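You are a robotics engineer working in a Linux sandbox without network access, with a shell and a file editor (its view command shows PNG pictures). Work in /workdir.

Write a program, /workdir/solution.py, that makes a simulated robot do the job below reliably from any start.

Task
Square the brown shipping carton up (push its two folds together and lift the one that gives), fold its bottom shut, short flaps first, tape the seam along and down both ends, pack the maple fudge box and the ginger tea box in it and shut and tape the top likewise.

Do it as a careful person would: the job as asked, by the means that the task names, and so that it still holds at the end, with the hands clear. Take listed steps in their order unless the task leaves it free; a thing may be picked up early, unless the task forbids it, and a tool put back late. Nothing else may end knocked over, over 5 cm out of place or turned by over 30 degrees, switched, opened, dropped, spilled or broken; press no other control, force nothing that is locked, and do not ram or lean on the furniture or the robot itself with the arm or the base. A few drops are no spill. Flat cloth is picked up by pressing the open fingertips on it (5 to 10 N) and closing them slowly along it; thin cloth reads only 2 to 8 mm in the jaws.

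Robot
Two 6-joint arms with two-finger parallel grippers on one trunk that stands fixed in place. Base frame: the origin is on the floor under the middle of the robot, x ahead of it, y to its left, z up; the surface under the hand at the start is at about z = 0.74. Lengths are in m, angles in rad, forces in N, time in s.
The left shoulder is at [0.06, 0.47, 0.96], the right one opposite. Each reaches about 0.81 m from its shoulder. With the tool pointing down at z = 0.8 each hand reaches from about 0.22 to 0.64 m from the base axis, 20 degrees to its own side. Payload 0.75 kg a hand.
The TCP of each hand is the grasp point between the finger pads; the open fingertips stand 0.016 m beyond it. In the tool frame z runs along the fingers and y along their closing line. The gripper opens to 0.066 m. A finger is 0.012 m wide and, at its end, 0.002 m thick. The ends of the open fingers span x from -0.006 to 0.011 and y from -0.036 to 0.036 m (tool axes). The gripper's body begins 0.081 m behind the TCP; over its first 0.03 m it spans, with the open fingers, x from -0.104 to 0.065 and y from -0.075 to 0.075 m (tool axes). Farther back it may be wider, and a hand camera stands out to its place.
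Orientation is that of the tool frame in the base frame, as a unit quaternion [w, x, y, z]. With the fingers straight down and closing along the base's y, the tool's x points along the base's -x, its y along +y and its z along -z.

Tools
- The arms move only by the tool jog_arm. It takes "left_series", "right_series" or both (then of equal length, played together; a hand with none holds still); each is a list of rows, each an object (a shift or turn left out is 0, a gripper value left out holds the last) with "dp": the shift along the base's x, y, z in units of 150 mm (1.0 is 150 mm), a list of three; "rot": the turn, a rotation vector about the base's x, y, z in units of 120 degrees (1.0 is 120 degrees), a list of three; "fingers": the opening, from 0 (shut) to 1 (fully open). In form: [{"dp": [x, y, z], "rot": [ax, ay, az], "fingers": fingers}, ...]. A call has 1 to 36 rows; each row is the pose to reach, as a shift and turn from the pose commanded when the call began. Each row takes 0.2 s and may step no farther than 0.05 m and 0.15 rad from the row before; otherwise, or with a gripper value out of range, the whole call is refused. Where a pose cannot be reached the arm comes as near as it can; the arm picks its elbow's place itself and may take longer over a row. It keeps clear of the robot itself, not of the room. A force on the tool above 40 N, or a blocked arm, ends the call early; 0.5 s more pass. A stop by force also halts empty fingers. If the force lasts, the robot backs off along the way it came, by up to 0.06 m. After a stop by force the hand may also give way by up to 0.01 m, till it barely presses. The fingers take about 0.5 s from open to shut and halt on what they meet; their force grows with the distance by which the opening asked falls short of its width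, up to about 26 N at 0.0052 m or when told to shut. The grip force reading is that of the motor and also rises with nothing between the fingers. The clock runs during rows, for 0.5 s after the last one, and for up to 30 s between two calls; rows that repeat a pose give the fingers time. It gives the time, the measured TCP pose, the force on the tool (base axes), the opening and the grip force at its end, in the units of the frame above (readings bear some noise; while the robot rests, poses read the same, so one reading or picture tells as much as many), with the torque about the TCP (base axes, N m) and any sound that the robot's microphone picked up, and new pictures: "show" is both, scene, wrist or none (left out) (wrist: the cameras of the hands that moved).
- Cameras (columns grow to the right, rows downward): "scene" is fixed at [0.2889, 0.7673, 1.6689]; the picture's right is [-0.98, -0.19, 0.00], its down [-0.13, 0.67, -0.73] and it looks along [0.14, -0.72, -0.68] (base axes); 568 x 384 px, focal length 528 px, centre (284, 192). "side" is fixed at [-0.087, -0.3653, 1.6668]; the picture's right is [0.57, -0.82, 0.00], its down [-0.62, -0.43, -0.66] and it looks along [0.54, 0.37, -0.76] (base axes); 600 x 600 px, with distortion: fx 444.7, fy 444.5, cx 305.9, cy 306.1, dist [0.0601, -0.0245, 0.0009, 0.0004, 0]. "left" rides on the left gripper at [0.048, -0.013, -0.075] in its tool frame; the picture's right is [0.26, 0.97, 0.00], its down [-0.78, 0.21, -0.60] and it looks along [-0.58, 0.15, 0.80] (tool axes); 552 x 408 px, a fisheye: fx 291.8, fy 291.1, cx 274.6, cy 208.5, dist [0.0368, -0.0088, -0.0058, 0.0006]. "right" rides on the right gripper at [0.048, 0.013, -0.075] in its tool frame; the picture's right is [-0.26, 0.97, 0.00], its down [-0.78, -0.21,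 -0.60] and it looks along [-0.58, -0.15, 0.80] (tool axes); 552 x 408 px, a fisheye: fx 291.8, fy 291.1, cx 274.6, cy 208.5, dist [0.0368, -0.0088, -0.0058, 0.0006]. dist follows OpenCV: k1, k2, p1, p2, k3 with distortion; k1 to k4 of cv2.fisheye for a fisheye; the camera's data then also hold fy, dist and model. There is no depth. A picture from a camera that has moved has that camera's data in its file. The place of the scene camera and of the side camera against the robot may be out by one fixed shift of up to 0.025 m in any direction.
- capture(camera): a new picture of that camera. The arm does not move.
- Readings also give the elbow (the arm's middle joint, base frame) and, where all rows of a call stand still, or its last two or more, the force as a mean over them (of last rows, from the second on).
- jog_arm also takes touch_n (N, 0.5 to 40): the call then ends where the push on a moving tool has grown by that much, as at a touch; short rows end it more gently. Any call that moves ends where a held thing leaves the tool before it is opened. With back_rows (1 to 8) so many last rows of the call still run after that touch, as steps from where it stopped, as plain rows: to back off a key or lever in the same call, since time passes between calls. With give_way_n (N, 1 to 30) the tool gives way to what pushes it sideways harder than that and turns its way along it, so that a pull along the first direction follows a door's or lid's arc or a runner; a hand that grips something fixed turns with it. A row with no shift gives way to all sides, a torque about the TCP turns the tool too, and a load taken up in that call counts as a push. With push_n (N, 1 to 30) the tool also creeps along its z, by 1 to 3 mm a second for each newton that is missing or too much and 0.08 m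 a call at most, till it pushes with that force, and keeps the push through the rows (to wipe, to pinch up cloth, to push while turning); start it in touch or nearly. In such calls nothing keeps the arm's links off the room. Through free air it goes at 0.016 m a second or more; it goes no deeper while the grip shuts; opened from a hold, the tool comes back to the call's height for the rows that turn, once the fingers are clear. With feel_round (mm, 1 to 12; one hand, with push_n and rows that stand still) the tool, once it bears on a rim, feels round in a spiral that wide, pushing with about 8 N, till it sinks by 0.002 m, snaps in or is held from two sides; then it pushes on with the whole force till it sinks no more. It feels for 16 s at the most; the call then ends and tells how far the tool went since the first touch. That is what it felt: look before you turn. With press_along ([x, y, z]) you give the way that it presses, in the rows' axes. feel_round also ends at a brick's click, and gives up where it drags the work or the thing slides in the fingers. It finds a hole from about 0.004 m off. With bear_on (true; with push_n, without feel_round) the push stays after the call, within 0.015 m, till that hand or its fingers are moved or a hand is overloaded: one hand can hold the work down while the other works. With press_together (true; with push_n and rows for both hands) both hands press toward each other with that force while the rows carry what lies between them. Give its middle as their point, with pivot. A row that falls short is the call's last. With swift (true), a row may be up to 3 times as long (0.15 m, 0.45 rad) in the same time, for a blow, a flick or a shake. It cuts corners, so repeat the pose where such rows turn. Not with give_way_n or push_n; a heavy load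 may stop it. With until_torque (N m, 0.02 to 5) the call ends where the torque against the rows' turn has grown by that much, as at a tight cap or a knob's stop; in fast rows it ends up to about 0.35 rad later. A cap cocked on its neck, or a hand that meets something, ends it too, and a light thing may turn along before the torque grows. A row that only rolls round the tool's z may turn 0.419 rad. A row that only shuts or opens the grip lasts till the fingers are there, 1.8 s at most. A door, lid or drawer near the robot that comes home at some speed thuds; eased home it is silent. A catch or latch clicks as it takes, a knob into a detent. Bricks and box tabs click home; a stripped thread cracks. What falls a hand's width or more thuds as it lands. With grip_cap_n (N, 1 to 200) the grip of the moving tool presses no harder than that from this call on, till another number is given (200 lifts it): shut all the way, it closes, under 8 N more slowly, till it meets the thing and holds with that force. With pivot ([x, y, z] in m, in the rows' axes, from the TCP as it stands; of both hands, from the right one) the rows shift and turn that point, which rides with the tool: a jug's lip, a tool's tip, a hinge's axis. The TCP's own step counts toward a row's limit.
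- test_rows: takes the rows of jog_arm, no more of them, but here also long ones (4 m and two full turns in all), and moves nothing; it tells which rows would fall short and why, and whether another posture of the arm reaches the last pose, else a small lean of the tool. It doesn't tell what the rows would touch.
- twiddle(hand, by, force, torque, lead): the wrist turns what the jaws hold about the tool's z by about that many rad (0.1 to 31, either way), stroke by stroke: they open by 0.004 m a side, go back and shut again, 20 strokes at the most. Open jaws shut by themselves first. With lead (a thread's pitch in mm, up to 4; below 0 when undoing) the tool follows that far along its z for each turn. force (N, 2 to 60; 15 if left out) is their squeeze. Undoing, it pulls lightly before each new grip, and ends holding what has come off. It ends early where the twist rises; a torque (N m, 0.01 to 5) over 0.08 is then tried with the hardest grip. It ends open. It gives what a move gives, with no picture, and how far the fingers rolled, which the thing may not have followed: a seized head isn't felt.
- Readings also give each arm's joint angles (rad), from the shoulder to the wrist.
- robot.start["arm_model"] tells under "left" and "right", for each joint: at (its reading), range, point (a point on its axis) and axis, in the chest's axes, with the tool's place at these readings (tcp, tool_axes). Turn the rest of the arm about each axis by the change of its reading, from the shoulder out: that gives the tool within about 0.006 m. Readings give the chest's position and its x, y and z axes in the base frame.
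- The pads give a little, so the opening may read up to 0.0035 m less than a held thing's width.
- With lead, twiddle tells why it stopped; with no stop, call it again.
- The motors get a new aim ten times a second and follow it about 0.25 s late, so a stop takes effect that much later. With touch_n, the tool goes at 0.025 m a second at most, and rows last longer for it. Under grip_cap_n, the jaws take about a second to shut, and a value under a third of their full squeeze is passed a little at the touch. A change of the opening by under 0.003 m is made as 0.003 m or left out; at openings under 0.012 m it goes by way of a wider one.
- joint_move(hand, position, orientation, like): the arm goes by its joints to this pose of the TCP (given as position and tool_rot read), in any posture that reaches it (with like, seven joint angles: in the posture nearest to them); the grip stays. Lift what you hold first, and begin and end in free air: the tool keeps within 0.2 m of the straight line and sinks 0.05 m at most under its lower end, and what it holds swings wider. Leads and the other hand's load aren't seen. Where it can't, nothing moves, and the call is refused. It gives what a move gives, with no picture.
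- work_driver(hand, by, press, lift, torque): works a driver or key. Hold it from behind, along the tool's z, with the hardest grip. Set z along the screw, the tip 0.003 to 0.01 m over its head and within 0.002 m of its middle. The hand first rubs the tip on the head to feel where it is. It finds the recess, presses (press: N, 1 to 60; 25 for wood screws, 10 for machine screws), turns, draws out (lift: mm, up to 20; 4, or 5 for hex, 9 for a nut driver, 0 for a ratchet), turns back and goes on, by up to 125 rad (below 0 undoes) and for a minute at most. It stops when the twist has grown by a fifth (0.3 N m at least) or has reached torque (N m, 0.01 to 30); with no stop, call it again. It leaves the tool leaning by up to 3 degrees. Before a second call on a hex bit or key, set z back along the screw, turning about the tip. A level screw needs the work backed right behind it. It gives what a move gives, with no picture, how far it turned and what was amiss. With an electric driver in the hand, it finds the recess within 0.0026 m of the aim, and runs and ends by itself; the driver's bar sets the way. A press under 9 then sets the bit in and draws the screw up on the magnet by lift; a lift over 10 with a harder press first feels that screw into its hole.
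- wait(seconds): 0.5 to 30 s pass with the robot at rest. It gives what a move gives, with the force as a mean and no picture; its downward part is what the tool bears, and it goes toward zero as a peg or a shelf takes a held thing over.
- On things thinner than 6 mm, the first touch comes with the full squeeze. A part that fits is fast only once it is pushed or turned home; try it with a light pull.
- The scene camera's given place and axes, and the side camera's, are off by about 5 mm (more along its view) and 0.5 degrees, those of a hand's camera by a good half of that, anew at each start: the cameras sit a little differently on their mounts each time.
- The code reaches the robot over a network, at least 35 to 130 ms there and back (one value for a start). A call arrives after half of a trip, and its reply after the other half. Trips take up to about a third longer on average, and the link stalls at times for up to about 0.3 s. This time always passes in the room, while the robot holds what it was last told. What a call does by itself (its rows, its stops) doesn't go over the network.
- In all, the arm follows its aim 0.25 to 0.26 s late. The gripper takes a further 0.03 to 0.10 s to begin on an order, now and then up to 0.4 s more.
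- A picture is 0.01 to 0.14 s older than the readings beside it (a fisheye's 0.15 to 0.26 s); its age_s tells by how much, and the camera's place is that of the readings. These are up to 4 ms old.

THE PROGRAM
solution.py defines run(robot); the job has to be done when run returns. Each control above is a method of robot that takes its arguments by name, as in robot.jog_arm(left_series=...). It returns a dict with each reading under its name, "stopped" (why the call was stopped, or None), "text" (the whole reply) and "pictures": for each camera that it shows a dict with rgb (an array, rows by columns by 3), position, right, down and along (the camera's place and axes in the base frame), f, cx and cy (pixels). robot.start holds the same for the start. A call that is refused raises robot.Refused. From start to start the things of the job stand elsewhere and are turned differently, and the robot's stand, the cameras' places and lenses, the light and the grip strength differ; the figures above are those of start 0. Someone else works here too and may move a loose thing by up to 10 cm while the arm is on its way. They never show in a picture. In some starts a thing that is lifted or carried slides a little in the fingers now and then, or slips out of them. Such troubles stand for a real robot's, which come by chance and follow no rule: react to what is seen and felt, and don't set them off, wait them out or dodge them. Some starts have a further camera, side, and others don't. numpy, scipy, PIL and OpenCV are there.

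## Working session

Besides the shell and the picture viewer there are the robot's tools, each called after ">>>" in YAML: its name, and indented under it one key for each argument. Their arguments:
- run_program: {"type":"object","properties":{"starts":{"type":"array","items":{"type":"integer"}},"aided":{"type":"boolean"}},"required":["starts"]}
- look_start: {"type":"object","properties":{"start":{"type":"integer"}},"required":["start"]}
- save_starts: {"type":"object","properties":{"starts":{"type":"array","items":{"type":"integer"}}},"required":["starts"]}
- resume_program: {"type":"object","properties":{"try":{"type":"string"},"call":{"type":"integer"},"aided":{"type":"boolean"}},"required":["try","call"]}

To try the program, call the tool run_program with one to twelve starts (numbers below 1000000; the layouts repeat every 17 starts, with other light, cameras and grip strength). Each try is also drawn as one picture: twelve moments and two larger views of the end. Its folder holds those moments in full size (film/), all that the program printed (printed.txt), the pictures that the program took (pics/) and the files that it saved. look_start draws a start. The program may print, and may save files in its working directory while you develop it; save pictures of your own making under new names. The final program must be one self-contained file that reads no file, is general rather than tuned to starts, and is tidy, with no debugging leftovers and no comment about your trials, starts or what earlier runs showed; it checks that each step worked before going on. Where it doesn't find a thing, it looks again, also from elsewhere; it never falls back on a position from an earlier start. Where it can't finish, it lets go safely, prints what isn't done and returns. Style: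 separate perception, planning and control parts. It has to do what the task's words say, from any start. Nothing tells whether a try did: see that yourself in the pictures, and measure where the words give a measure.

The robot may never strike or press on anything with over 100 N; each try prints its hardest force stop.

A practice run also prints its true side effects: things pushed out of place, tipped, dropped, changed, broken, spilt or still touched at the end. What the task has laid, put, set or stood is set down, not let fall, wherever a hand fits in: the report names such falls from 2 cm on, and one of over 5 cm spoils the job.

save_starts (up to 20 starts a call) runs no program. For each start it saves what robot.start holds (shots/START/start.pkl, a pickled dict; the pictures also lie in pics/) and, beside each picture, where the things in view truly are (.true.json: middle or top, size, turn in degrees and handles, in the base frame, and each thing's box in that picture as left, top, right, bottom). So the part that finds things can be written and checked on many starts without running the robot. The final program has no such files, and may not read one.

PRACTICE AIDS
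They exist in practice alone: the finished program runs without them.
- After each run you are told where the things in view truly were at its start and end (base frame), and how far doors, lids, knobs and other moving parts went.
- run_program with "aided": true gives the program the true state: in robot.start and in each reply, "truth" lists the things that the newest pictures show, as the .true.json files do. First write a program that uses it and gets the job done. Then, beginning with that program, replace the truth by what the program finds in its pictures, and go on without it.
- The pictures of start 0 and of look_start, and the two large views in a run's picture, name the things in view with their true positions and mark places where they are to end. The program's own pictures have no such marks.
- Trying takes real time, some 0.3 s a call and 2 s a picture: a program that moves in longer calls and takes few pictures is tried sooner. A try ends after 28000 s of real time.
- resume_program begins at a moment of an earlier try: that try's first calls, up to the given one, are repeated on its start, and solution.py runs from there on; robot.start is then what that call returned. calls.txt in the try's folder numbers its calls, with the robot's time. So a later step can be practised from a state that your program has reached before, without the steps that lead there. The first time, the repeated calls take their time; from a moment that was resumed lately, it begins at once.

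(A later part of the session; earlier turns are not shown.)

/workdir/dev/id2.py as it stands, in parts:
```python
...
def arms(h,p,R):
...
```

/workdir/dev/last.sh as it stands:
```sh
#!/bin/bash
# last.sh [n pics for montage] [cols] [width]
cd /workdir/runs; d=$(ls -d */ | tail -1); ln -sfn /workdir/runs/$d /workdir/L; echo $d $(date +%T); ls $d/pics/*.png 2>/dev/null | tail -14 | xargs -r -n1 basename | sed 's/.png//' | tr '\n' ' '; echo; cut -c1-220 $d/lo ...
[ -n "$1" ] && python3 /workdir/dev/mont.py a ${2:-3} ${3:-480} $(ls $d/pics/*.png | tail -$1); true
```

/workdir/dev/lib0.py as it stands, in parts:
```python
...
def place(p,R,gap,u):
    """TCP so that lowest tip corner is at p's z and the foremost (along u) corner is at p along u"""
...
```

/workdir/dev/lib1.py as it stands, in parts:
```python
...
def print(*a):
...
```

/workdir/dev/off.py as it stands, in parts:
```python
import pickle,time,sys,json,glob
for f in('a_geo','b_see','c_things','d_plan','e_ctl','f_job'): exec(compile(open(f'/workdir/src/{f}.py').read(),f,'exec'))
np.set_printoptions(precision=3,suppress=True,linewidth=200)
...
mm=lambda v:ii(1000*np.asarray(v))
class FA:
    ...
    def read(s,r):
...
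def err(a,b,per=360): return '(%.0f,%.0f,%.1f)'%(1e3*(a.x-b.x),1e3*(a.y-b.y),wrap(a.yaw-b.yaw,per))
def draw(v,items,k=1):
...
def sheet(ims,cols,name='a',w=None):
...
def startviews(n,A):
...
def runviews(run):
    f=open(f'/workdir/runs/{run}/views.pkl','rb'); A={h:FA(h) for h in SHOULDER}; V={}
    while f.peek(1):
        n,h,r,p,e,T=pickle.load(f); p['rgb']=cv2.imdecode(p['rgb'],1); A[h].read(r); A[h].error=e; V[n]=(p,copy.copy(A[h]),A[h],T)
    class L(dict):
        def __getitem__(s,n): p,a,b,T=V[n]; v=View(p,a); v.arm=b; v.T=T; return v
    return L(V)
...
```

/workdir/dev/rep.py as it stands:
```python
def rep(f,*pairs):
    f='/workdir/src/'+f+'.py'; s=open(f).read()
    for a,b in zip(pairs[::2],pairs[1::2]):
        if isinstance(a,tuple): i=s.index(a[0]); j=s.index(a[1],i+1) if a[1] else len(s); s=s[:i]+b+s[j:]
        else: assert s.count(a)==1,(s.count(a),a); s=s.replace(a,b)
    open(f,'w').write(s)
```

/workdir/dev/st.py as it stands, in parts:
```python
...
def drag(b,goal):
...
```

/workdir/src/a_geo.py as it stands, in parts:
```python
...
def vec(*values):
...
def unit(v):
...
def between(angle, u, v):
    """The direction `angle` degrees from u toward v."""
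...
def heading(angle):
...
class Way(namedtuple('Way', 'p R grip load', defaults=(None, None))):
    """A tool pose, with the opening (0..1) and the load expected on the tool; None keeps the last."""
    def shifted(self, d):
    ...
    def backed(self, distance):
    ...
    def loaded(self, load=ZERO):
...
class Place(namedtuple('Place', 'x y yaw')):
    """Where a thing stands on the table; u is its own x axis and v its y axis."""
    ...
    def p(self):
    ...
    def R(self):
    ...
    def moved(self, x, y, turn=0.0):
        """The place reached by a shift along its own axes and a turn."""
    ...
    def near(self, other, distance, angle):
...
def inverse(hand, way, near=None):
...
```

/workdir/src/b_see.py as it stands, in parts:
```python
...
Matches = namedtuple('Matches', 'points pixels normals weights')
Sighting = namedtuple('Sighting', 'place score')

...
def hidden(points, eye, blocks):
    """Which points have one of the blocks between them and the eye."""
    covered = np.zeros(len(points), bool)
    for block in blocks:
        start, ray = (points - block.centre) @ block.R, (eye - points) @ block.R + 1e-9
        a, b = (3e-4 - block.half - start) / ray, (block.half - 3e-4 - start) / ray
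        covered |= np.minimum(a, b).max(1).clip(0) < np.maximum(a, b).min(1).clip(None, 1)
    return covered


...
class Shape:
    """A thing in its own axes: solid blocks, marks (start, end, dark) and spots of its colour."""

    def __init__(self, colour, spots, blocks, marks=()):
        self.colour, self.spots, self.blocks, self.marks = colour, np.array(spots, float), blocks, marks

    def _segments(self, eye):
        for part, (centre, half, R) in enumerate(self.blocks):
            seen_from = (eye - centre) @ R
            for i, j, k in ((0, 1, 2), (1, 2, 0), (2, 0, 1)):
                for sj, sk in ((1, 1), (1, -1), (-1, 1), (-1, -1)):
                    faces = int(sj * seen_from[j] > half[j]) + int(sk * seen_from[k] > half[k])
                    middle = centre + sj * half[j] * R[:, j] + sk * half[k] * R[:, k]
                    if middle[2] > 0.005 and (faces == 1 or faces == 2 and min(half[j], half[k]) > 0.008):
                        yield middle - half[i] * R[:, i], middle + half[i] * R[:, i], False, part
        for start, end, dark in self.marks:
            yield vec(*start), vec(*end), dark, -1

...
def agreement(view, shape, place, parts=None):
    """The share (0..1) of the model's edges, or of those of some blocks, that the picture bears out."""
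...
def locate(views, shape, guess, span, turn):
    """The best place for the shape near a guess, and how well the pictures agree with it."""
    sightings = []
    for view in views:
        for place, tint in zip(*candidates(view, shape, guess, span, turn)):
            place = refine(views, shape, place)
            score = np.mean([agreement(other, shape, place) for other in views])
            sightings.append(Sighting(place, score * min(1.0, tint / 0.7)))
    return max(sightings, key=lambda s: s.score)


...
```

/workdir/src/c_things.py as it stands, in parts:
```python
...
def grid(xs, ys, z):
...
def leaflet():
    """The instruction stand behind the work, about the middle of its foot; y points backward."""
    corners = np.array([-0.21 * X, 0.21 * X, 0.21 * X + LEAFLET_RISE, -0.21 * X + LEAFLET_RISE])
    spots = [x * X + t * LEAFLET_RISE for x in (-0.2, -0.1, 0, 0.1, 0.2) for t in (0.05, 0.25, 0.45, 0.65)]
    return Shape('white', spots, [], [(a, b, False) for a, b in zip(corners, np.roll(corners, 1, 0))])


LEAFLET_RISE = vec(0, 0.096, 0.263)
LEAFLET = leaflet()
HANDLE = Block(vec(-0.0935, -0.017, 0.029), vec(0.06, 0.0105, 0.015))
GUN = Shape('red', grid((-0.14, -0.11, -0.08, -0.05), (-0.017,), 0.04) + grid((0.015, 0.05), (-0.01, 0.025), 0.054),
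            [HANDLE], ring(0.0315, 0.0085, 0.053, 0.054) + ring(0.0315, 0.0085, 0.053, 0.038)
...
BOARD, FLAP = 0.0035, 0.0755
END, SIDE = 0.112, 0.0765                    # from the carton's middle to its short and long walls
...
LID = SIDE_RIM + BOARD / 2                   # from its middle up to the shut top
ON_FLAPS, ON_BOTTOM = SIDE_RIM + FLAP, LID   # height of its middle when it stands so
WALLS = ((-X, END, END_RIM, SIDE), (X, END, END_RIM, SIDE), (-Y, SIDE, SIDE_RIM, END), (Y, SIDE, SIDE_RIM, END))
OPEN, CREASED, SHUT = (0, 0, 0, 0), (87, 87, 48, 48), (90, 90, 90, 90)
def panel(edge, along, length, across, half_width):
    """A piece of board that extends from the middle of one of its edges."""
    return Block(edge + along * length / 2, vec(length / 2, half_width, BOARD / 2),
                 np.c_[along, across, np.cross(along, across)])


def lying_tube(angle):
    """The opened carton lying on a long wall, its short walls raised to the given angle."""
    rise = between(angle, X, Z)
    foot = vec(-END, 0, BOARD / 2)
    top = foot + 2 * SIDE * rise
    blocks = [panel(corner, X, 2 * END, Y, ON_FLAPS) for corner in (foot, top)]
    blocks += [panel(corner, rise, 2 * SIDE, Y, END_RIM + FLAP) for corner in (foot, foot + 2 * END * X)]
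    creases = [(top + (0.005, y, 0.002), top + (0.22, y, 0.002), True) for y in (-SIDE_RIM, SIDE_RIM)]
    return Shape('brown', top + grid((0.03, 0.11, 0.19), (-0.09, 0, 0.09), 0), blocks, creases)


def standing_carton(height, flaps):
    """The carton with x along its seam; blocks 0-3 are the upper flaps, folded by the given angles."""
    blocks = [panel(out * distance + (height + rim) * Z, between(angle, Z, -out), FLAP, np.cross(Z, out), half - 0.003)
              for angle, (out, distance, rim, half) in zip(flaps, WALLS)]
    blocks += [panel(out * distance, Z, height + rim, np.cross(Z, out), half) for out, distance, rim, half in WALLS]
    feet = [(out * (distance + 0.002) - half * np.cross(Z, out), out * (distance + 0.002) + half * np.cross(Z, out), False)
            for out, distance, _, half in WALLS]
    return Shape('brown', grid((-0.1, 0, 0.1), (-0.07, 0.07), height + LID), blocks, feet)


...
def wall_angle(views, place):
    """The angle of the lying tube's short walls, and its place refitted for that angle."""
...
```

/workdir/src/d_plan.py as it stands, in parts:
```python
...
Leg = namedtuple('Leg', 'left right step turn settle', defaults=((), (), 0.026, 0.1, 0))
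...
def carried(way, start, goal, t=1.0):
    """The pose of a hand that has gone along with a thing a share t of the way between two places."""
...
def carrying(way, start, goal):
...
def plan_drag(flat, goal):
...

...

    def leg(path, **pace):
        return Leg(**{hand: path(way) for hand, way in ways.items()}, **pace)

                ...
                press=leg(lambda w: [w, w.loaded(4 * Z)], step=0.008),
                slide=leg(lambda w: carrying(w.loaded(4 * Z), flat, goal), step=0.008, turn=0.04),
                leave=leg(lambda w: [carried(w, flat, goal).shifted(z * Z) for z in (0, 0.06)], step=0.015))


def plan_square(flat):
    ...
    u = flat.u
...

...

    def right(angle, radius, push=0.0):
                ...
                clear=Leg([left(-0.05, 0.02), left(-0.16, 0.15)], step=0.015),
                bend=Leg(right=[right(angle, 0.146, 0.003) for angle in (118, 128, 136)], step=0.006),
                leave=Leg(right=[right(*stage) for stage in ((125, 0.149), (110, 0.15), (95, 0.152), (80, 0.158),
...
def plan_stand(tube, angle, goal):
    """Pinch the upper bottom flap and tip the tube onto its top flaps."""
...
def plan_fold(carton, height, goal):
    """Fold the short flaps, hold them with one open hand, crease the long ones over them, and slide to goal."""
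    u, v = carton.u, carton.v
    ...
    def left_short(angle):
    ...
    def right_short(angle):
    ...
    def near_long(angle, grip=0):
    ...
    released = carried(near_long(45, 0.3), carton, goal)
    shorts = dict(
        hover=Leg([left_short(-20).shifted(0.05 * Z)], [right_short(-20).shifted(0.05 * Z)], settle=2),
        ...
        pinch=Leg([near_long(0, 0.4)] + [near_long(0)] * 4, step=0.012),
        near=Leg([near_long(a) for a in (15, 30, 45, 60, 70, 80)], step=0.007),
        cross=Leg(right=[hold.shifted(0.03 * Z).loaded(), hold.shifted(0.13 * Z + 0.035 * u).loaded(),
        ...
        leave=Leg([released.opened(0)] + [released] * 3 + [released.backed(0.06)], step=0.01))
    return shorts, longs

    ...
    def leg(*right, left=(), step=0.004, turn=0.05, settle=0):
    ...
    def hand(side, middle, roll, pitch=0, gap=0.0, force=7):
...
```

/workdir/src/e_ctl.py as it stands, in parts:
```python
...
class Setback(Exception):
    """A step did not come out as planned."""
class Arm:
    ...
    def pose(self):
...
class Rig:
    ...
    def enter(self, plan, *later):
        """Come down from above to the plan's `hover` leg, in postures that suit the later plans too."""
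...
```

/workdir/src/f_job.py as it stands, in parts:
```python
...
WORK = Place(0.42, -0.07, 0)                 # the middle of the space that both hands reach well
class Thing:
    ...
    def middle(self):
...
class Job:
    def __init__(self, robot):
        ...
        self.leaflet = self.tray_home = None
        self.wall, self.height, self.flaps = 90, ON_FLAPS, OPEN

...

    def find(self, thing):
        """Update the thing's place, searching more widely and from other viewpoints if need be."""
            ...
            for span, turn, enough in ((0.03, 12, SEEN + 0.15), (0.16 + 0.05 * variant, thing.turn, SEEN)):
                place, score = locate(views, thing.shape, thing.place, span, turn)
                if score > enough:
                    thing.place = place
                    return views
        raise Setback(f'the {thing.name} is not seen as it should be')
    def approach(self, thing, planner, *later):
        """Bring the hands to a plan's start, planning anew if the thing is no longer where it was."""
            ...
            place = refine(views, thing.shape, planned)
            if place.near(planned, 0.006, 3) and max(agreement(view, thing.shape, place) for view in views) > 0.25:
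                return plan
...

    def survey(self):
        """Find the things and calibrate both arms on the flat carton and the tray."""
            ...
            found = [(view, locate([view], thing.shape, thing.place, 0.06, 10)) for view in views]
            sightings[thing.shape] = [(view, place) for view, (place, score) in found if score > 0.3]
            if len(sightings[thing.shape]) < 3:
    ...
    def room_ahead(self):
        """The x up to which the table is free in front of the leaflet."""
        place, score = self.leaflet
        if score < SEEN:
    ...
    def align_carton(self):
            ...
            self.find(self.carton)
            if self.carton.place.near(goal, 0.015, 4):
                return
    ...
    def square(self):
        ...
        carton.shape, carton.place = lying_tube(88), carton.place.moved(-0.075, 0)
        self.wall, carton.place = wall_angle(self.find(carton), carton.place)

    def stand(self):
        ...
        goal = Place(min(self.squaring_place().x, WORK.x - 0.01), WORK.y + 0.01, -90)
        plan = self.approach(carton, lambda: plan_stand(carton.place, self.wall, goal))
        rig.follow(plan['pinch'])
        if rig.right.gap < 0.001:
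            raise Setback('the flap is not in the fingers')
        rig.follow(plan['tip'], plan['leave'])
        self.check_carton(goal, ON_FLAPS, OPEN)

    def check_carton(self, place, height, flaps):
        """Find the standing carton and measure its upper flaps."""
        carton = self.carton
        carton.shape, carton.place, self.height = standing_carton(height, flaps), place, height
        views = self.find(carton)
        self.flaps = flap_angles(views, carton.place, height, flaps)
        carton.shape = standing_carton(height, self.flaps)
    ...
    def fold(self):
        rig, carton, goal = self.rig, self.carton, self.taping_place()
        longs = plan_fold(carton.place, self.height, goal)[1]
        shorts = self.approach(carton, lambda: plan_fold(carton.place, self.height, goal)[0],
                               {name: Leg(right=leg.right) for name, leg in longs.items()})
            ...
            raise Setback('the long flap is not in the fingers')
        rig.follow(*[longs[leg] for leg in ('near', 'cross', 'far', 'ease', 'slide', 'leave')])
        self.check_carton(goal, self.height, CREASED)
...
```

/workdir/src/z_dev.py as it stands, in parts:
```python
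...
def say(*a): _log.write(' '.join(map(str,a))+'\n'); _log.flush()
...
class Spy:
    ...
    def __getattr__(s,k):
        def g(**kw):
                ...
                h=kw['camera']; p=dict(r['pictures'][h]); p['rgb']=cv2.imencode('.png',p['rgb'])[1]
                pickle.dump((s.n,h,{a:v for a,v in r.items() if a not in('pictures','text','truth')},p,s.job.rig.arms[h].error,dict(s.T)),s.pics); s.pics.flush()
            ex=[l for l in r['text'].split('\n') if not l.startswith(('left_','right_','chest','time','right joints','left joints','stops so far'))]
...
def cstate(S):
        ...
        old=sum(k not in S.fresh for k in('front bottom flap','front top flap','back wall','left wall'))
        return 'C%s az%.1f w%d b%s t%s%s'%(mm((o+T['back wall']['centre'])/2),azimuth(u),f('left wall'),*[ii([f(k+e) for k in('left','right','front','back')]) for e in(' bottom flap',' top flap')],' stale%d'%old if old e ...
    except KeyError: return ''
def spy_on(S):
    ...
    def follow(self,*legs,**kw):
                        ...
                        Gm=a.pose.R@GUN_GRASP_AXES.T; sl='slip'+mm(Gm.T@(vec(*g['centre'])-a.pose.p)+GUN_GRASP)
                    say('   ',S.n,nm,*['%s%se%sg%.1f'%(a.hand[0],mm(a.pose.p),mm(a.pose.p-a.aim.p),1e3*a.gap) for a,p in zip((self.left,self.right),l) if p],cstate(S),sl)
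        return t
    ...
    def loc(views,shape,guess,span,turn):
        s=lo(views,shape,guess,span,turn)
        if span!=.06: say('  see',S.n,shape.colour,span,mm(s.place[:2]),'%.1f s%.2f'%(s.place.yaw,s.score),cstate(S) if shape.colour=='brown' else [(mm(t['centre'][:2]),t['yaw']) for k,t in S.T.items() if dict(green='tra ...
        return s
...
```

```bash
cd /workdir/dev; ./last.sh
```

```text
055_start4/ 17:49:25
163_right 169_left 170_right 176_right 183_left 184_right 190_right 196_left 197_right 210_left 211_right 218_left 219_right 229_scene 
STEP 0 survey call 0 t 0
  see 3 brown 0.22 (463,-209) -91.7 s0.60 C(446,-200,746) az-91.3 w2 b(0,0,0,0) t(0,0,0,0)
  see 6 brown 0.22 (463,-211) -91.5 s0.61 C(446,-200,746) az-91.3 w2 b(0,0,0,0) t(0,0,0,0)
  see 10 green 0.22 (486,191) 40.4 s0.68 [('(492,204)', -136.0)]
  see 13 green 0.22 (486,192) 40.5 s0.68 [('(492,204)', -136.0)]
  see 53 red 0.03 (459,-554) -11.7 s0.70 [('(457,-556)', -12.0)]
  see 58 white 0.22 (719,-250) -88.3 s0.49 []
  cal (-1,1,-4,3,6,36) (0,1,-1) (-4,2,-1)
  cal (-11,1,-3,34,13,-8) (1,-2,1) (-1,-1,1)
STEP 1 clear_tray call 58 t 66
    60 hover l(440,348,831)e(-1,1,0)g25.9 C(446,-200,746) az-91.3 w2 b(0,0,0,0) t(0,0,0,0) 
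   approach 62 (-1,0,0) -0.0 (39) 
    63 pinch l(441,347,761)e(0,-1,1)g3.8 C(446,-200,746) az-91.3 w2 b(0,0,0,0) t(0,0,0,0) 
    64 slide l(414,529,761)e(2,-13,1)g3.8 C(446,-200,746) az-91.3 w2 b(0,0,0,0) t(0,0,0,0) 
    65 leave l(411,544,859)e(-1,1,-1)g26.8 C(446,-200,746) az-91.3 w2 b(0,0,0,0) t(0,0,0,0) 
  see 70 green 0.03 (454,386) 41.7 s0.69 [('(458,387)', -138.0)]
STEP 2 align_carton call 70 t 90
  see 75 brown 0.03 (443,-198) -91.5 s0.77 C(446,-200,746) az-91.3 w2 b(0,0,0,0) t(0,0,0,0) stale1
    78 hover r(463,-194,816)e(-1,1,-1)g32.9 C(446,-200,746) az-91.3 w2 b(0,0,0,0) t(0,0,0,0) 
   approach 80 (1,2,0) -0.2 (34) 
    81 press r(464,-194,767)e(1,0,1)g32.9 C(446,-200,746) az-91.6 w2 b(0,0,0,0) t(0,0,0,0) 
    82 slide r(463,-128,767)e(13,-13,1)g32.9 C(446,-135,746) az-91.6 w2 b(0,0,0,0) t(0,0,0,0) 
    83 leave r(448,-114,823)e(-2,1,-3)g32.9 C(443,-130,746) az-91.3 w2 b(0,0,0,0) t(0,0,0,0) 
  see 90 brown 0.03 (441,-128) -91.4 s0.76 C(443,-130,746) az-91.3 w2 b(0,0,0,0) t(0,0,0,0) stale1
    94 hover l(465,17,815)e(1,0,-1)g32.8 r(460,-193,816)e(1,0,-1)g32.9 C(443,-130,746) az-91.3 w2 b(0,0,0,0) t(0,0,0,0) 
   approach 97 (1,0,0) 0.1 (19,26) 
    98 press l(465,19,764)e(0,2,-1)g32.8 r(460,-195,767)e(1,-2,1)g32.9 C(444,-130,746) az-91.3 w2 b(0,0,0,0) t(0,0,0,0) 
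    99 slide l(464,8,765)e(14,11,-1)g32.8 r(450,-210,768)e(0,3,1)g32.8 C(439,-141,746) az-92.6 w2 b(0,0,0,0) t(0,0,0,0) 
    100 leave l(449,-4,824)e(-1,-1,-2)g32.8 r(451,-216,825)e(1,-2,-2)g32.9 C(439,-143,746) az-92.3 w2 b(0,0,0,0) t(0,0,0,0) 
  see 107 brown 0.03 (436,-141) -92.4 s0.77 C(439,-143,746) az-92.3 w2 b(0,0,0,0) t(0,0,0,0) stale2
STEP 3 square call 107 t 142
    110 hover l(449,71,799)e(-1,-1,0)g0.0 r(432,-358,805)e(1,-1,1)g10.1 C(439,-143,746) az-92.3 w2 b(0,0,0,0) t(0,0,0,0) 
   approach 113 (1,-2,0) -0.1 (47,52) 
    116 lower l(449,67,761)e(0,-1,0)g0.0 r(432,-354,768)e(0,0,0)g10.1 C(439,-143,746) az-92.3 w2 b(0,0,0,0) t(0,0,0,0) 
    117 touch l(453,60,753)e(4,3,3)g0.0 r(432,-342,757)e(0,0,1)g10.1 C(439,-143,746) az-92.3 w2 b(0,0,0,0) t(0,0,0,0) 
    118 push l(469,69,753)e(20,20,2)g0.0 r(444,-322,799)e(10,-26,-2)g8.6 C(452,-126,768) az-93.2 w2 b(0,0,0,0) t(0,0,0,0) 
    120 lift l(459,65,753)e(10,10,3)g0.0 r(447,-167,900)e(7,-5,7)g10.6 C(452,-51,820) az-93.9 w96 b(0,0,0,0) t(0,0,0,0) 
    121 ease l(460,82,753)e(11,10,0)g0.0 r(449,-144,896)e(8,-2,11)g11.0 C(454,-40,818) az-94.2 w105 b(0,0,0,0) t(0,0,0,0) 
    122 clear l(457,219,900)e(2,2,1)g0.0 C(451,-38,816) az-93.1 w105 b(0,0,0,0) t(0,0,0,0) 
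    123 bend r(443,-80,858)e(0,5,6)g10.4 C(447,-9,796) az-92.9 w135 b(0,0,0,0) t(0,0,0,0) 
    124 leave r(434,-261,937)e(-1,-1,-2)g10.1 C(444,-81,817) az-92.9 w77 b(0,0,0,0) t(0,0,0,0) 
  see 131 brown 0.03 (440,-97) -93.0 s0.56 C(444,-81,817) az-92.9 w77 b(0,0,0,0) t(0,0,0,0) stale1
STEP 4 stand call 131 t 190
    134 hover r(273,-160,906)e(0,0,0)g46.4 C(444,-81,817) az-92.9 w77 b(0,0,0,0) t(0,0,0,0) 
   approach 136 (-10,-8,0) 0.1 (24) 
  see 142 brown 0.03 (441,-97) -93.0 s0.56 C(444,-81,817) az-92.9 w77 b(0,0,0,0) t(0,0,0,0) stale2
    146 hover r(271,-191,906)e(1,0,0)g46.4 C(444,-81,817) az-92.9 w77 b(0,0,0,0) t(0,0,0,0) 
   approach 148 (-7,-6,0) -0.2 (21) 
  see 155 brown 0.03 (441,-82) -93.0 s0.56 C(444,-81,817) az-92.9 w77 b(0,0,0,0) t(0,0,0,0) stale2
    158 hover r(271,-175,906)e(0,1,0)g46.4 C(444,-81,817) az-92.9 w77 b(0,0,0,0) t(0,0,0,0) 
   approach 160 (-9,-3,0) 0.8 (24) 
  see 167 brown 0.03 (441,-82) -92.9 s0.56 C(444,-81,817) az-92.9 w77 b(0,0,0,0) t(0,0,0,0) stale2
    170 hover r(272,-176,906)e(1,0,0)g46.4 C(444,-81,817) az-92.9 w77 b(0,0,0,0) t(0,0,0,0) 
    171 pinch r(330,-159,896)e(3,0,4)g4.1 C(447,-78,816) az-93.6 w76 b(0,0,0,-5) t(0,0,0,0) 
    172 tip r(487,-145,975)e(4,-3,0)g2.5 C(415,-56,866) az-90.3 w74 b(0,0,0,0) t(0,0,2,0) 
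    173 leave r(485,-144,1030)e(2,-2,-2)g33.5 C(415,-56,866) az-90.0 w74 b(0,0,0,0) t(0,0,2,0) 
  see 179 brown 0.03 (407,-74) -90.4 s0.44 C(415,-56,866) az-90.0 w74 b(0,0,0,0) t(0,0,2,0)
  see 179 brown 0.16 (411,-71) -91.9 s0.41 C(415,-56,866) az-90.0 w74 b(0,0,0,0) t(0,0,2,0)
   check_carton 179 (0,-1,0) -0.2 (35,52) (-1,0,2,2)
STEP 5 fold call 179 t 266
    183 hover l(436,76,1027)e(0,-1,0)g0.0 r(428,-179,1039)e(-1,0,-1)g66.1 C(415,-56,866) az-90.0 w74 b(0,0,0,0) t(0,0,2,0) 
   approach 186 (1,1,0) 0.9 (17,39) (-1,0,2,2)
    187 fold l(435,7,930)e(4,2,1)g0.0 r(433,-93,938)e(2,-5,-4)g66.1 C(424,-58,866) az-57.2 w24 b(2,2,-1,-2) t(0,0,0,0) 
    189 hold l(438,10,929)e(9,5,4)g0.0 r(442,-76,920)e(10,-10,1)g65.9 C(435,-52,866) az-52.4 w20 b(3,1,-2,-10) t(0,-2,-2,4) 
    190 leave l(426,31,1033)e(-5,-3,-2)g0.0 C(439,9,868) az-52.4 w58 b(1,1,-1,-1) t(0,-1,-1,1) 
    193 hover l(341,79,1000)e(2,0,0)g25.9 C(439,9,867) az-52.4 w58 b(2,1,-1,-1) t(0,-1,-1,1) 
    194 pinch l(343,26,984)e(6,1,10)g0.0 C(440,26,867) az-48.3 w68 b(32,1,-12,-1) t(0,-1,-2,2) 
FAIL the long flap is not in the fingers
```

```bash
cd /workdir/dev
cat > c7.py <<'E'
exec(open('off.py').read())
V=runviews('055_start4'); print(list(V)[12:]); lf=Place(.777,-.246,-91).moved(0,-.0965)
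for y in(.06,.07,.08,.096,.11,.12,.13):
    LEAFLET_RISE[1]=y; s=locate([V[57],V[58]],leaflet(),lf,.01,2); print(y,err(s.place,lf),'%.2f'%s.score,end='; ')
sheet([draw(V[n],[(LEAFLET,lf)]) for n in(57,58)]+[draw(V[n],[(lying_tube(77),Place(.441,-.097,-93))]) for n in(130,131)]+[draw(V[n],[(standing_carton(ON_FLAPS,OPEN),Place(.412,-.055,-90))]) for n in(178,179)],3,w=500)
E
python c7.py
```

```text
Traceback (most recent call last):
  File "/workdir/dev/c7.py", line 2, in <module>
    V=runviews('055_start4'); print(list(V)[12:]); lf=Place(.777,-.246,-91).moved(0,-.0965)
  File "<string>", line 43, in runviews
  File "<string>", line 9, in read
KeyError: 'right_tool_rot'
```

View /workdir/v/a.png

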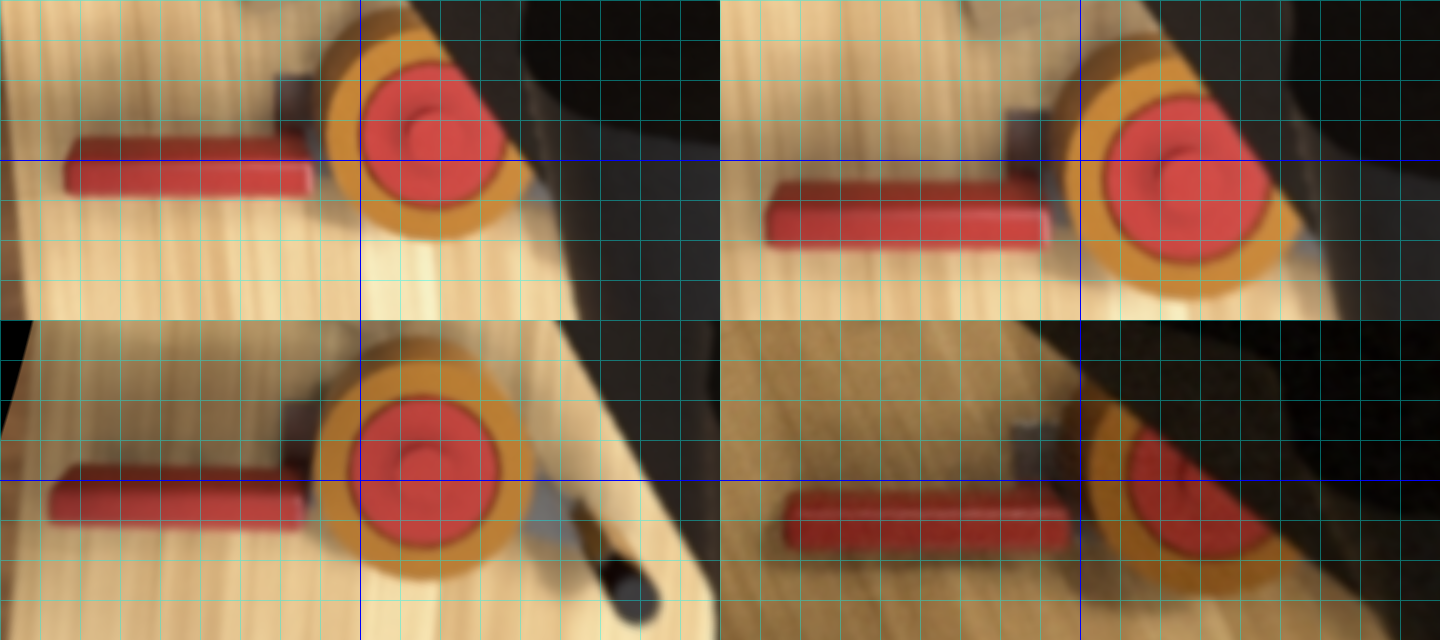

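```bash
cd /workdir/dev; python - <<'E'
from rep import rep
rep('z_dev',"{a:v for a,v in r.items() if a not in('pictures','text','truth')}","(lambda a:(tuple(a.reading),a.q,a.gap))(s.job.rig.arms[h])")
rep('../dev/off',"A[h].read(r); A[h].error=e; V[n]=","setarm(A[h],r,p); A[h].error=e; V[n]=")
open('off.py','a').write('''
def setarm(a,r,p):
    if isinstance(r,tuple): a.reading,a.q,a.gap=Way(*r[0]),r[1],r[2]; return
    m=startviews(0,{a.hand:FA(a.hand)})[0].mount; R=Rotation.from_matrix(np.c_[p['right'],p['down'],p['along']]).as_matrix()@m[1].T; a.reading=Way(p['position']-R@m[0],R); a.q=inverse(a.hand,a.reading); a.gap=.066
''')
E
rm ../v/a.png; python c7.py
```

```text
[41, 44, 47, 50, 53, 57, 58, 62, 70, 74, 75, 80, 89, 90, 96, 97, 106, 107, 112, 113, 130, 131, 136, 141, 142, 148, 154, 155, 160, 166, 167, 178, 179, 185, 186]
0.06 (15,4,0.1) 0.41; 0.07 (9,4,2.9) 0.42; 0.08 (1,5,1.3) 0.49; 0.096 (-2,5,2.6) 0.48; 0.11 (15,0,0.6) 0.57; 0.12 (13,-1,0.9) 0.63; 0.13 (3,1,0.9) 0.64; 
```

View /workdir/v/a.png

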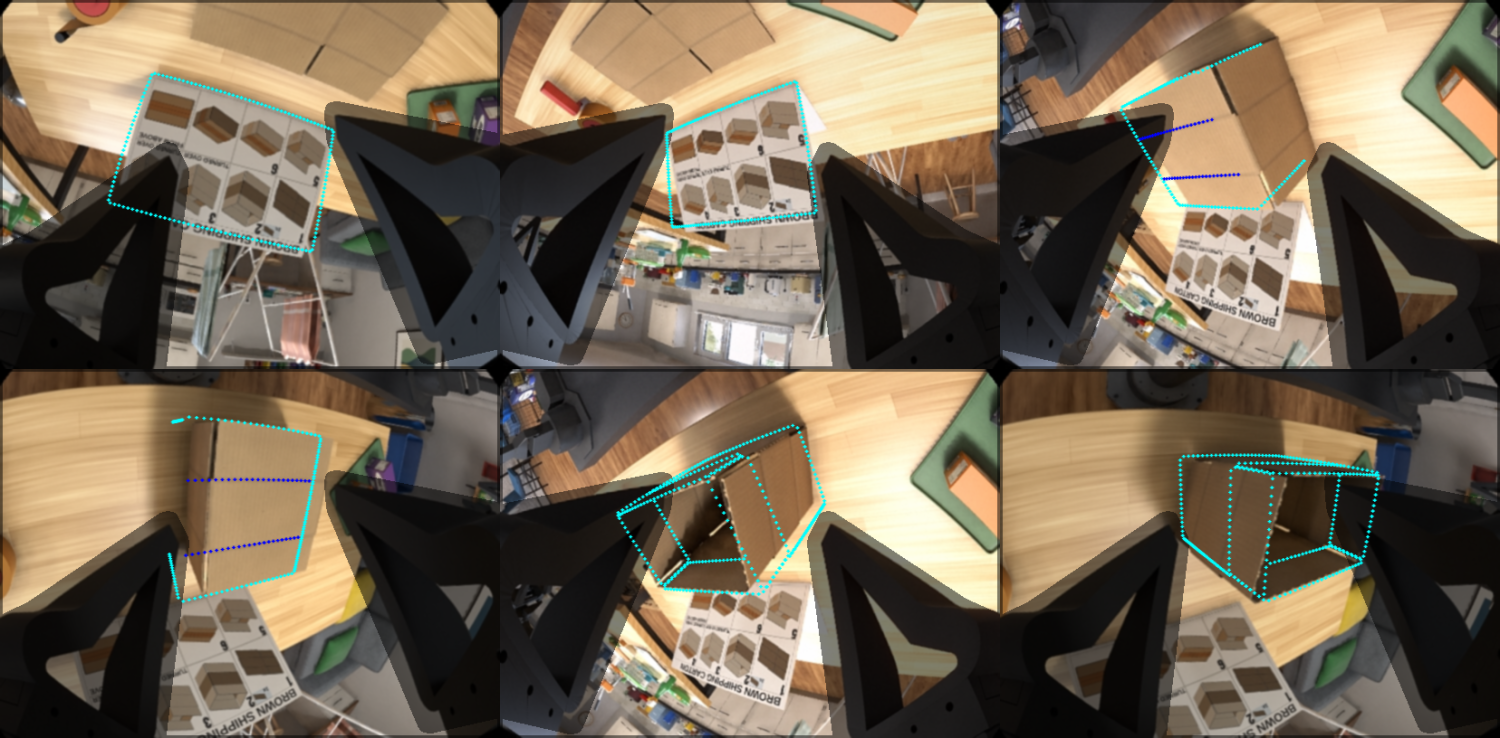

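```bash
cd /workdir/dev; python - <<'E'
from rep import rep
rep('b_see',"if middle[2] > 0.005 and (faces == 1 or faces == 2 and min(half[j], half[k]) > 0.008):","if faces == 1 or faces == 2 and min(half[j], half[k]) > 0.008:",
"a, b = (3e-4 - block.half - start) / ray, (block.half - 3e-4 - start) / ray","a, b = (-block.half - start) / ray, (block.half - start) / ray",
".max(1).clip(0) <",".max(1).clip(0.01) <",
"marks=()):\n        self.colour, self.spots, self.blocks, self.marks = colour, np.array(spots, float), blocks, marks",
"marks=(), wall=90):\n        self.colour, self.spots, self.blocks, self.marks = colour, np.array(spots, float), blocks, marks\n        self.wall = wall",
"Sighting = namedtuple('Sighting', 'place score')","Sighting = namedtuple('Sighting', 'place score shape')",
"min(1.0, tint / 0.7)))","min(1.0, tint / 0.7), shape))")
rep('c_things',"vec(length / 2, half_width, BOARD / 2),","vec(length / 2, half_width, 1e-4),",
"0), blocks, creases)","0), blocks, creases, angle)",
("def standing_carton",None),'''def standing_carton(height, flaps, wall=90):
    """The carton with x along its seam; blocks 0-3 are the upper flaps, folded by the given angles."""
    across = heading(wall)
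    upper, walls = [], []
    for angle, (out, distance, rim, half) in zip(flaps, WALLS):
        foot = SIDE * (across - Y) + distance * (out[0] * X + out[1] * across)
        along = out[0] * across - out[1] * X
        upper.append(panel(foot + (height + rim) * Z, between(angle, Z, np.cross(Z, along)), FLAP, along, half - 0.003))
        walls.append(panel(foot, Z, height + rim, along, half))
    return Shape('brown', grid((-0.1, 0, 0.1), (-0.07, 0.07), height + LID), upper + walls, wall=wall)


def flap_angles(views, place, height, flaps, wall):
    """The angles of the upper flaps; one that does not show keeps the angle expected."""
    flaps, angles = list(flaps), np.arange(-3, 100, 3)
    for i in (2, 3, 0, 1):
        shapes = [standing_carton(height, flaps[:i] + [angle] + flaps[i + 1:], wall) for angle in angles]
        scores = [sum(agreement(view, shape, place, [i]) for view in views) for shape in shapes]
        flaps[i] = angles[np.argmax(scores + 0.1 * np.exp(-((angles - flaps[i]) / 10) ** 2))]
    return flaps
''',
("    corners = np.array([-0.21","HANDLE ="),'''    spots = [x * X + t * LEAFLET_RISE for x in (-0.2, -0.1, 0, 0.1, 0.2) for t in (0.05, 0.25, 0.45, 0.65)]
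    marks = [(-0.21 * X, 0.21 * X, False)] * 2 + [(x * X, x * X + LEAFLET_RISE, False) for x in (-0.21, 0.21)]
    return Shape('white', spots, [], marks)


LEAFLET_RISE = vec(0, 0.08, 0.263)
LEAFLET = leaflet()
''')
rep('d_plan',("    shorts = dict(","        near=Leg("),'''    unpinched = near_long(0, 0.4)
    first = dict(
        hover=Leg([unpinched.backed(0.06)], [right_short(-28).shifted(0.05 * Z)], settle=2),
        pinch=Leg([unpinched] + [near_long(0)] * 4, step=0.012),
        fold=Leg(right=[right_short(a) for a in (-28, *sweep)], step=0.007),
        leave=Leg([unpinched] * 3 + [unpinched.backed(0.06)], step=0.012))
    second = dict(
        hover=Leg([left_short(-20).shifted(0.05 * Z)], settle=2),
        fold=Leg([left_short(a) for a in sweep], step=0.007),
        hold=Leg([left_short(93)], [hold], step=0.004, settle=1),
        leave=Leg([left_short(93).shifted(d).loaded() for d in (0.02 * Z - 0.01 * u, 0.11 * Z - 0.03 * u)], step=0.015))
    longs = dict(
        hover=Leg([unpinched.backed(0.06)], settle=1),
        pinch=first['pinch'],
''',"    return shorts, longs","    return first, second, longs",
'''"""Fold the short flaps, hold them with one open hand, crease the long ones over them, and slide to goal."""''',
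'''"""Three plans: a short flap, the other short flap, and the long flaps; the last slides the carton to goal.

    Pushed from both ends at once an open tube would shear flat, so a long flap is held at first.
    The open right hand then holds both short flaps down until a long one lies on them."""''',
"for angle in (118, 128, 136)], step=0.006)","for angle in (118, 128) + (136,) * 40], step=0.006)",
"carrying(w.loaded(4 * Z), flat, goal), step","carrying(w.loaded(4 * Z + drag(w)), flat, goal), step",
"    def leg(path, **pace):","    def drag(way):\n        return 2.5 * unit(way.p - carried(way, flat, goal).p)\n\n    def leg(path, **pace):")
rep('f_job',"def find(self, thing):","def find(self, thing, *shapes):",
("                place, score = locate(views, thing.shape, thing.place, span","                    return views"),'''                seen = max((locate(views, shape, thing.place, span, turn) for shape in shapes or [thing.shape]),
                           key=lambda sighting: sighting.score)
                if seen.score > enough:
                    thing.place, thing.shape = seen.place, seen.shape
''',"(view, place) for view, (place, score) in found if score > 0.3","(view, seen.place) for view, seen in found if seen.score > 0.3",
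"place, score = self.leaflet","place, score, _ = self.leaflet",
"self.wall, self.height, self.flaps = 90, ON_FLAPS, OPEN","self.height, self.flaps = ON_FLAPS, OPEN",
"place.near(planned, 0.006, 3) and max(agreement(view, thing.shape, place) for view in views) > 0.25","place.near(planned, 0.008, 4) and max(agreement(view, thing.shape, place) for view in views) > 0.22",
"near(goal, 0.015, 4)","near(goal.moved(-0.01, 0), 0.025, 4)",
"        self.wall, carton.place = wall_angle(self.find(carton), carton.place)","        self.find(carton, *[lying_tube(wall) for wall in range(72, 109, 3)])",
"plan_stand(carton.place, self.wall, goal)","plan_stand(carton.place, carton.shape.wall, goal)",
"self.check_carton(goal, ON_FLAPS, OPEN)","self.check_carton(goal, ON_FLAPS, OPEN, carton.shape.wall + np.arange(-6, 7, 2))",
"place, height, flaps):","place, height, flaps, walls=(90,)):",
"views = self.find(carton)\n","views = self.find(carton, *[standing_carton(height, flaps, wall) for wall in walls])\n",
"height, flaps)\n        carton.shape = standing_carton(height, self.flaps)","height, flaps, carton.shape.wall)\n        carton.shape = standing_carton(height, self.flaps, carton.shape.wall)",
("        longs = plan_fold(carton.place, self.height, goal)[1]\n        shorts","        rig.follow(*[longs"),'''        longs = plan_fold(carton.place, self.height, goal)[2]
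        first = self.approach(carton, lambda: plan_fold(carton.place, self.height, goal)[0],
                              {name: Leg(right=leg.right) for name, leg in longs.items()})
        _, second, longs = plan_fold(carton.place, self.height, goal)
        self.pinch(first, 'left')
        rig.follow(first['fold'], first['leave'])
        rig.enter(second)
        rig.follow(second['fold'], second['hold'], second['leave'])
        rig.enter(longs)
        self.pinch(longs, 'left')
''',
("        rig.follow(plan['pinch'])\n        if rig.right.gap","        rig.follow(plan['tip']"),"        self.pinch(plan, 'right')\n",
"    def survey(self):",'''    def pinch(self, plan, hand):
        self.rig.follow(plan['pinch'])
        if not 0.001 < self.rig.arms[hand].gap < 0.009:
            raise Setback('the fingers closed beside the edge they were to pinch')

    def survey(self):''')
rep('z_dev',"        if span!=.06: say('  see'","        S.seen.append((s,span))\n        if shape.colour=='white': told(s,span)\n        return s\n    S.seen=[]; fi=Job.find\n    def find(self,*a):\n        S.seen=[]\n        try: return fi(self,*a)\n        finally: told(*max(S.seen,key=lambda x:(x[1]==S.seen[-1][1],x[0].score)))\n    Job.find=find\n    def told(s,span):\n        shape=s.shape; say('  see','w%d'%shape.wall",
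"        return 'C%s az%.1f w%d b%s t%s%s'%(","        S.prev,last=S.__dict__.get('cur'),None; S.cur='C%s az%.0f w%d b%s t%s%s'%(",
"' stale%d'%old if old else '')","'?' if old>2 else ''); return '' if S.cur.strip('?')==(S.prev or '').strip('?') else S.cur.replace('(0,0,0,0)','')",
"                    say('   ',S.n,nm,","                    if nm!='hover': say('   ',S.n,nm,","'%s%se%sg%.1f'%(a.hand[0],mm(a.pose.p),","'%s%sg%.1f'%(a.hand[0],")
E
cat > c7.py <<'E'
exec(open('off.py').read())
V=runviews('055_start4'); lf=Place(.777,-.246,-91).moved(0,-.0965)
for y in(.05,.06,.07,.08,.096,.11):
    LEAFLET_RISE[1]=y; s=locate([V[57],V[58]],leaflet(),WORK.moved(.24,-.12,-90),.22,20); print(y,err(s.place,lf),'%.2f'%s.score,end='; ')
print()
for w in range(69,93,3):
    s=locate([V[130],V[131]],lying_tube(w),Place(.44,-.08,-90),.03,12); t=locate([V[178],V[179]],standing_carton(ON_FLAPS,OPEN,w),Place(.41,-.06,-90),.03,12); print(w,mm(s.place[:2]),'%.2f'%s.score,mm(t.place[:2]),'%.2f'%t.score,end='; ')
E
python c7.py
```

```text
0.05 (-4,18,0.5) 0.48; 0.06 (-4,4,0.4) 0.48; 0.07 (-4,10,0.3) 0.48; 0.08 (-4,12,0.5) 0.48; 0.096 (-4,8,0.5) 0.50; 0.11 (-4,6,0.6) 0.52; 
69 (443,-52) 0.36 (417,-20) 0.48; 72 (443,-51) 0.42 (416,-28) 0.55; 75 (443,-56) 0.54 (415,-36) 0.60; 78 (443,-63) 0.68 (414,-42) 0.56; 81 (442,-70) 0.61 (414,-47) 0.51; 84 (442,-76) 0.56 (413,-55) 0.44; 87 (441,-84) 0.53 (411,-64) 0.41; 90 (441,-92) 0.51 (410,-74) 0.42; 
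```

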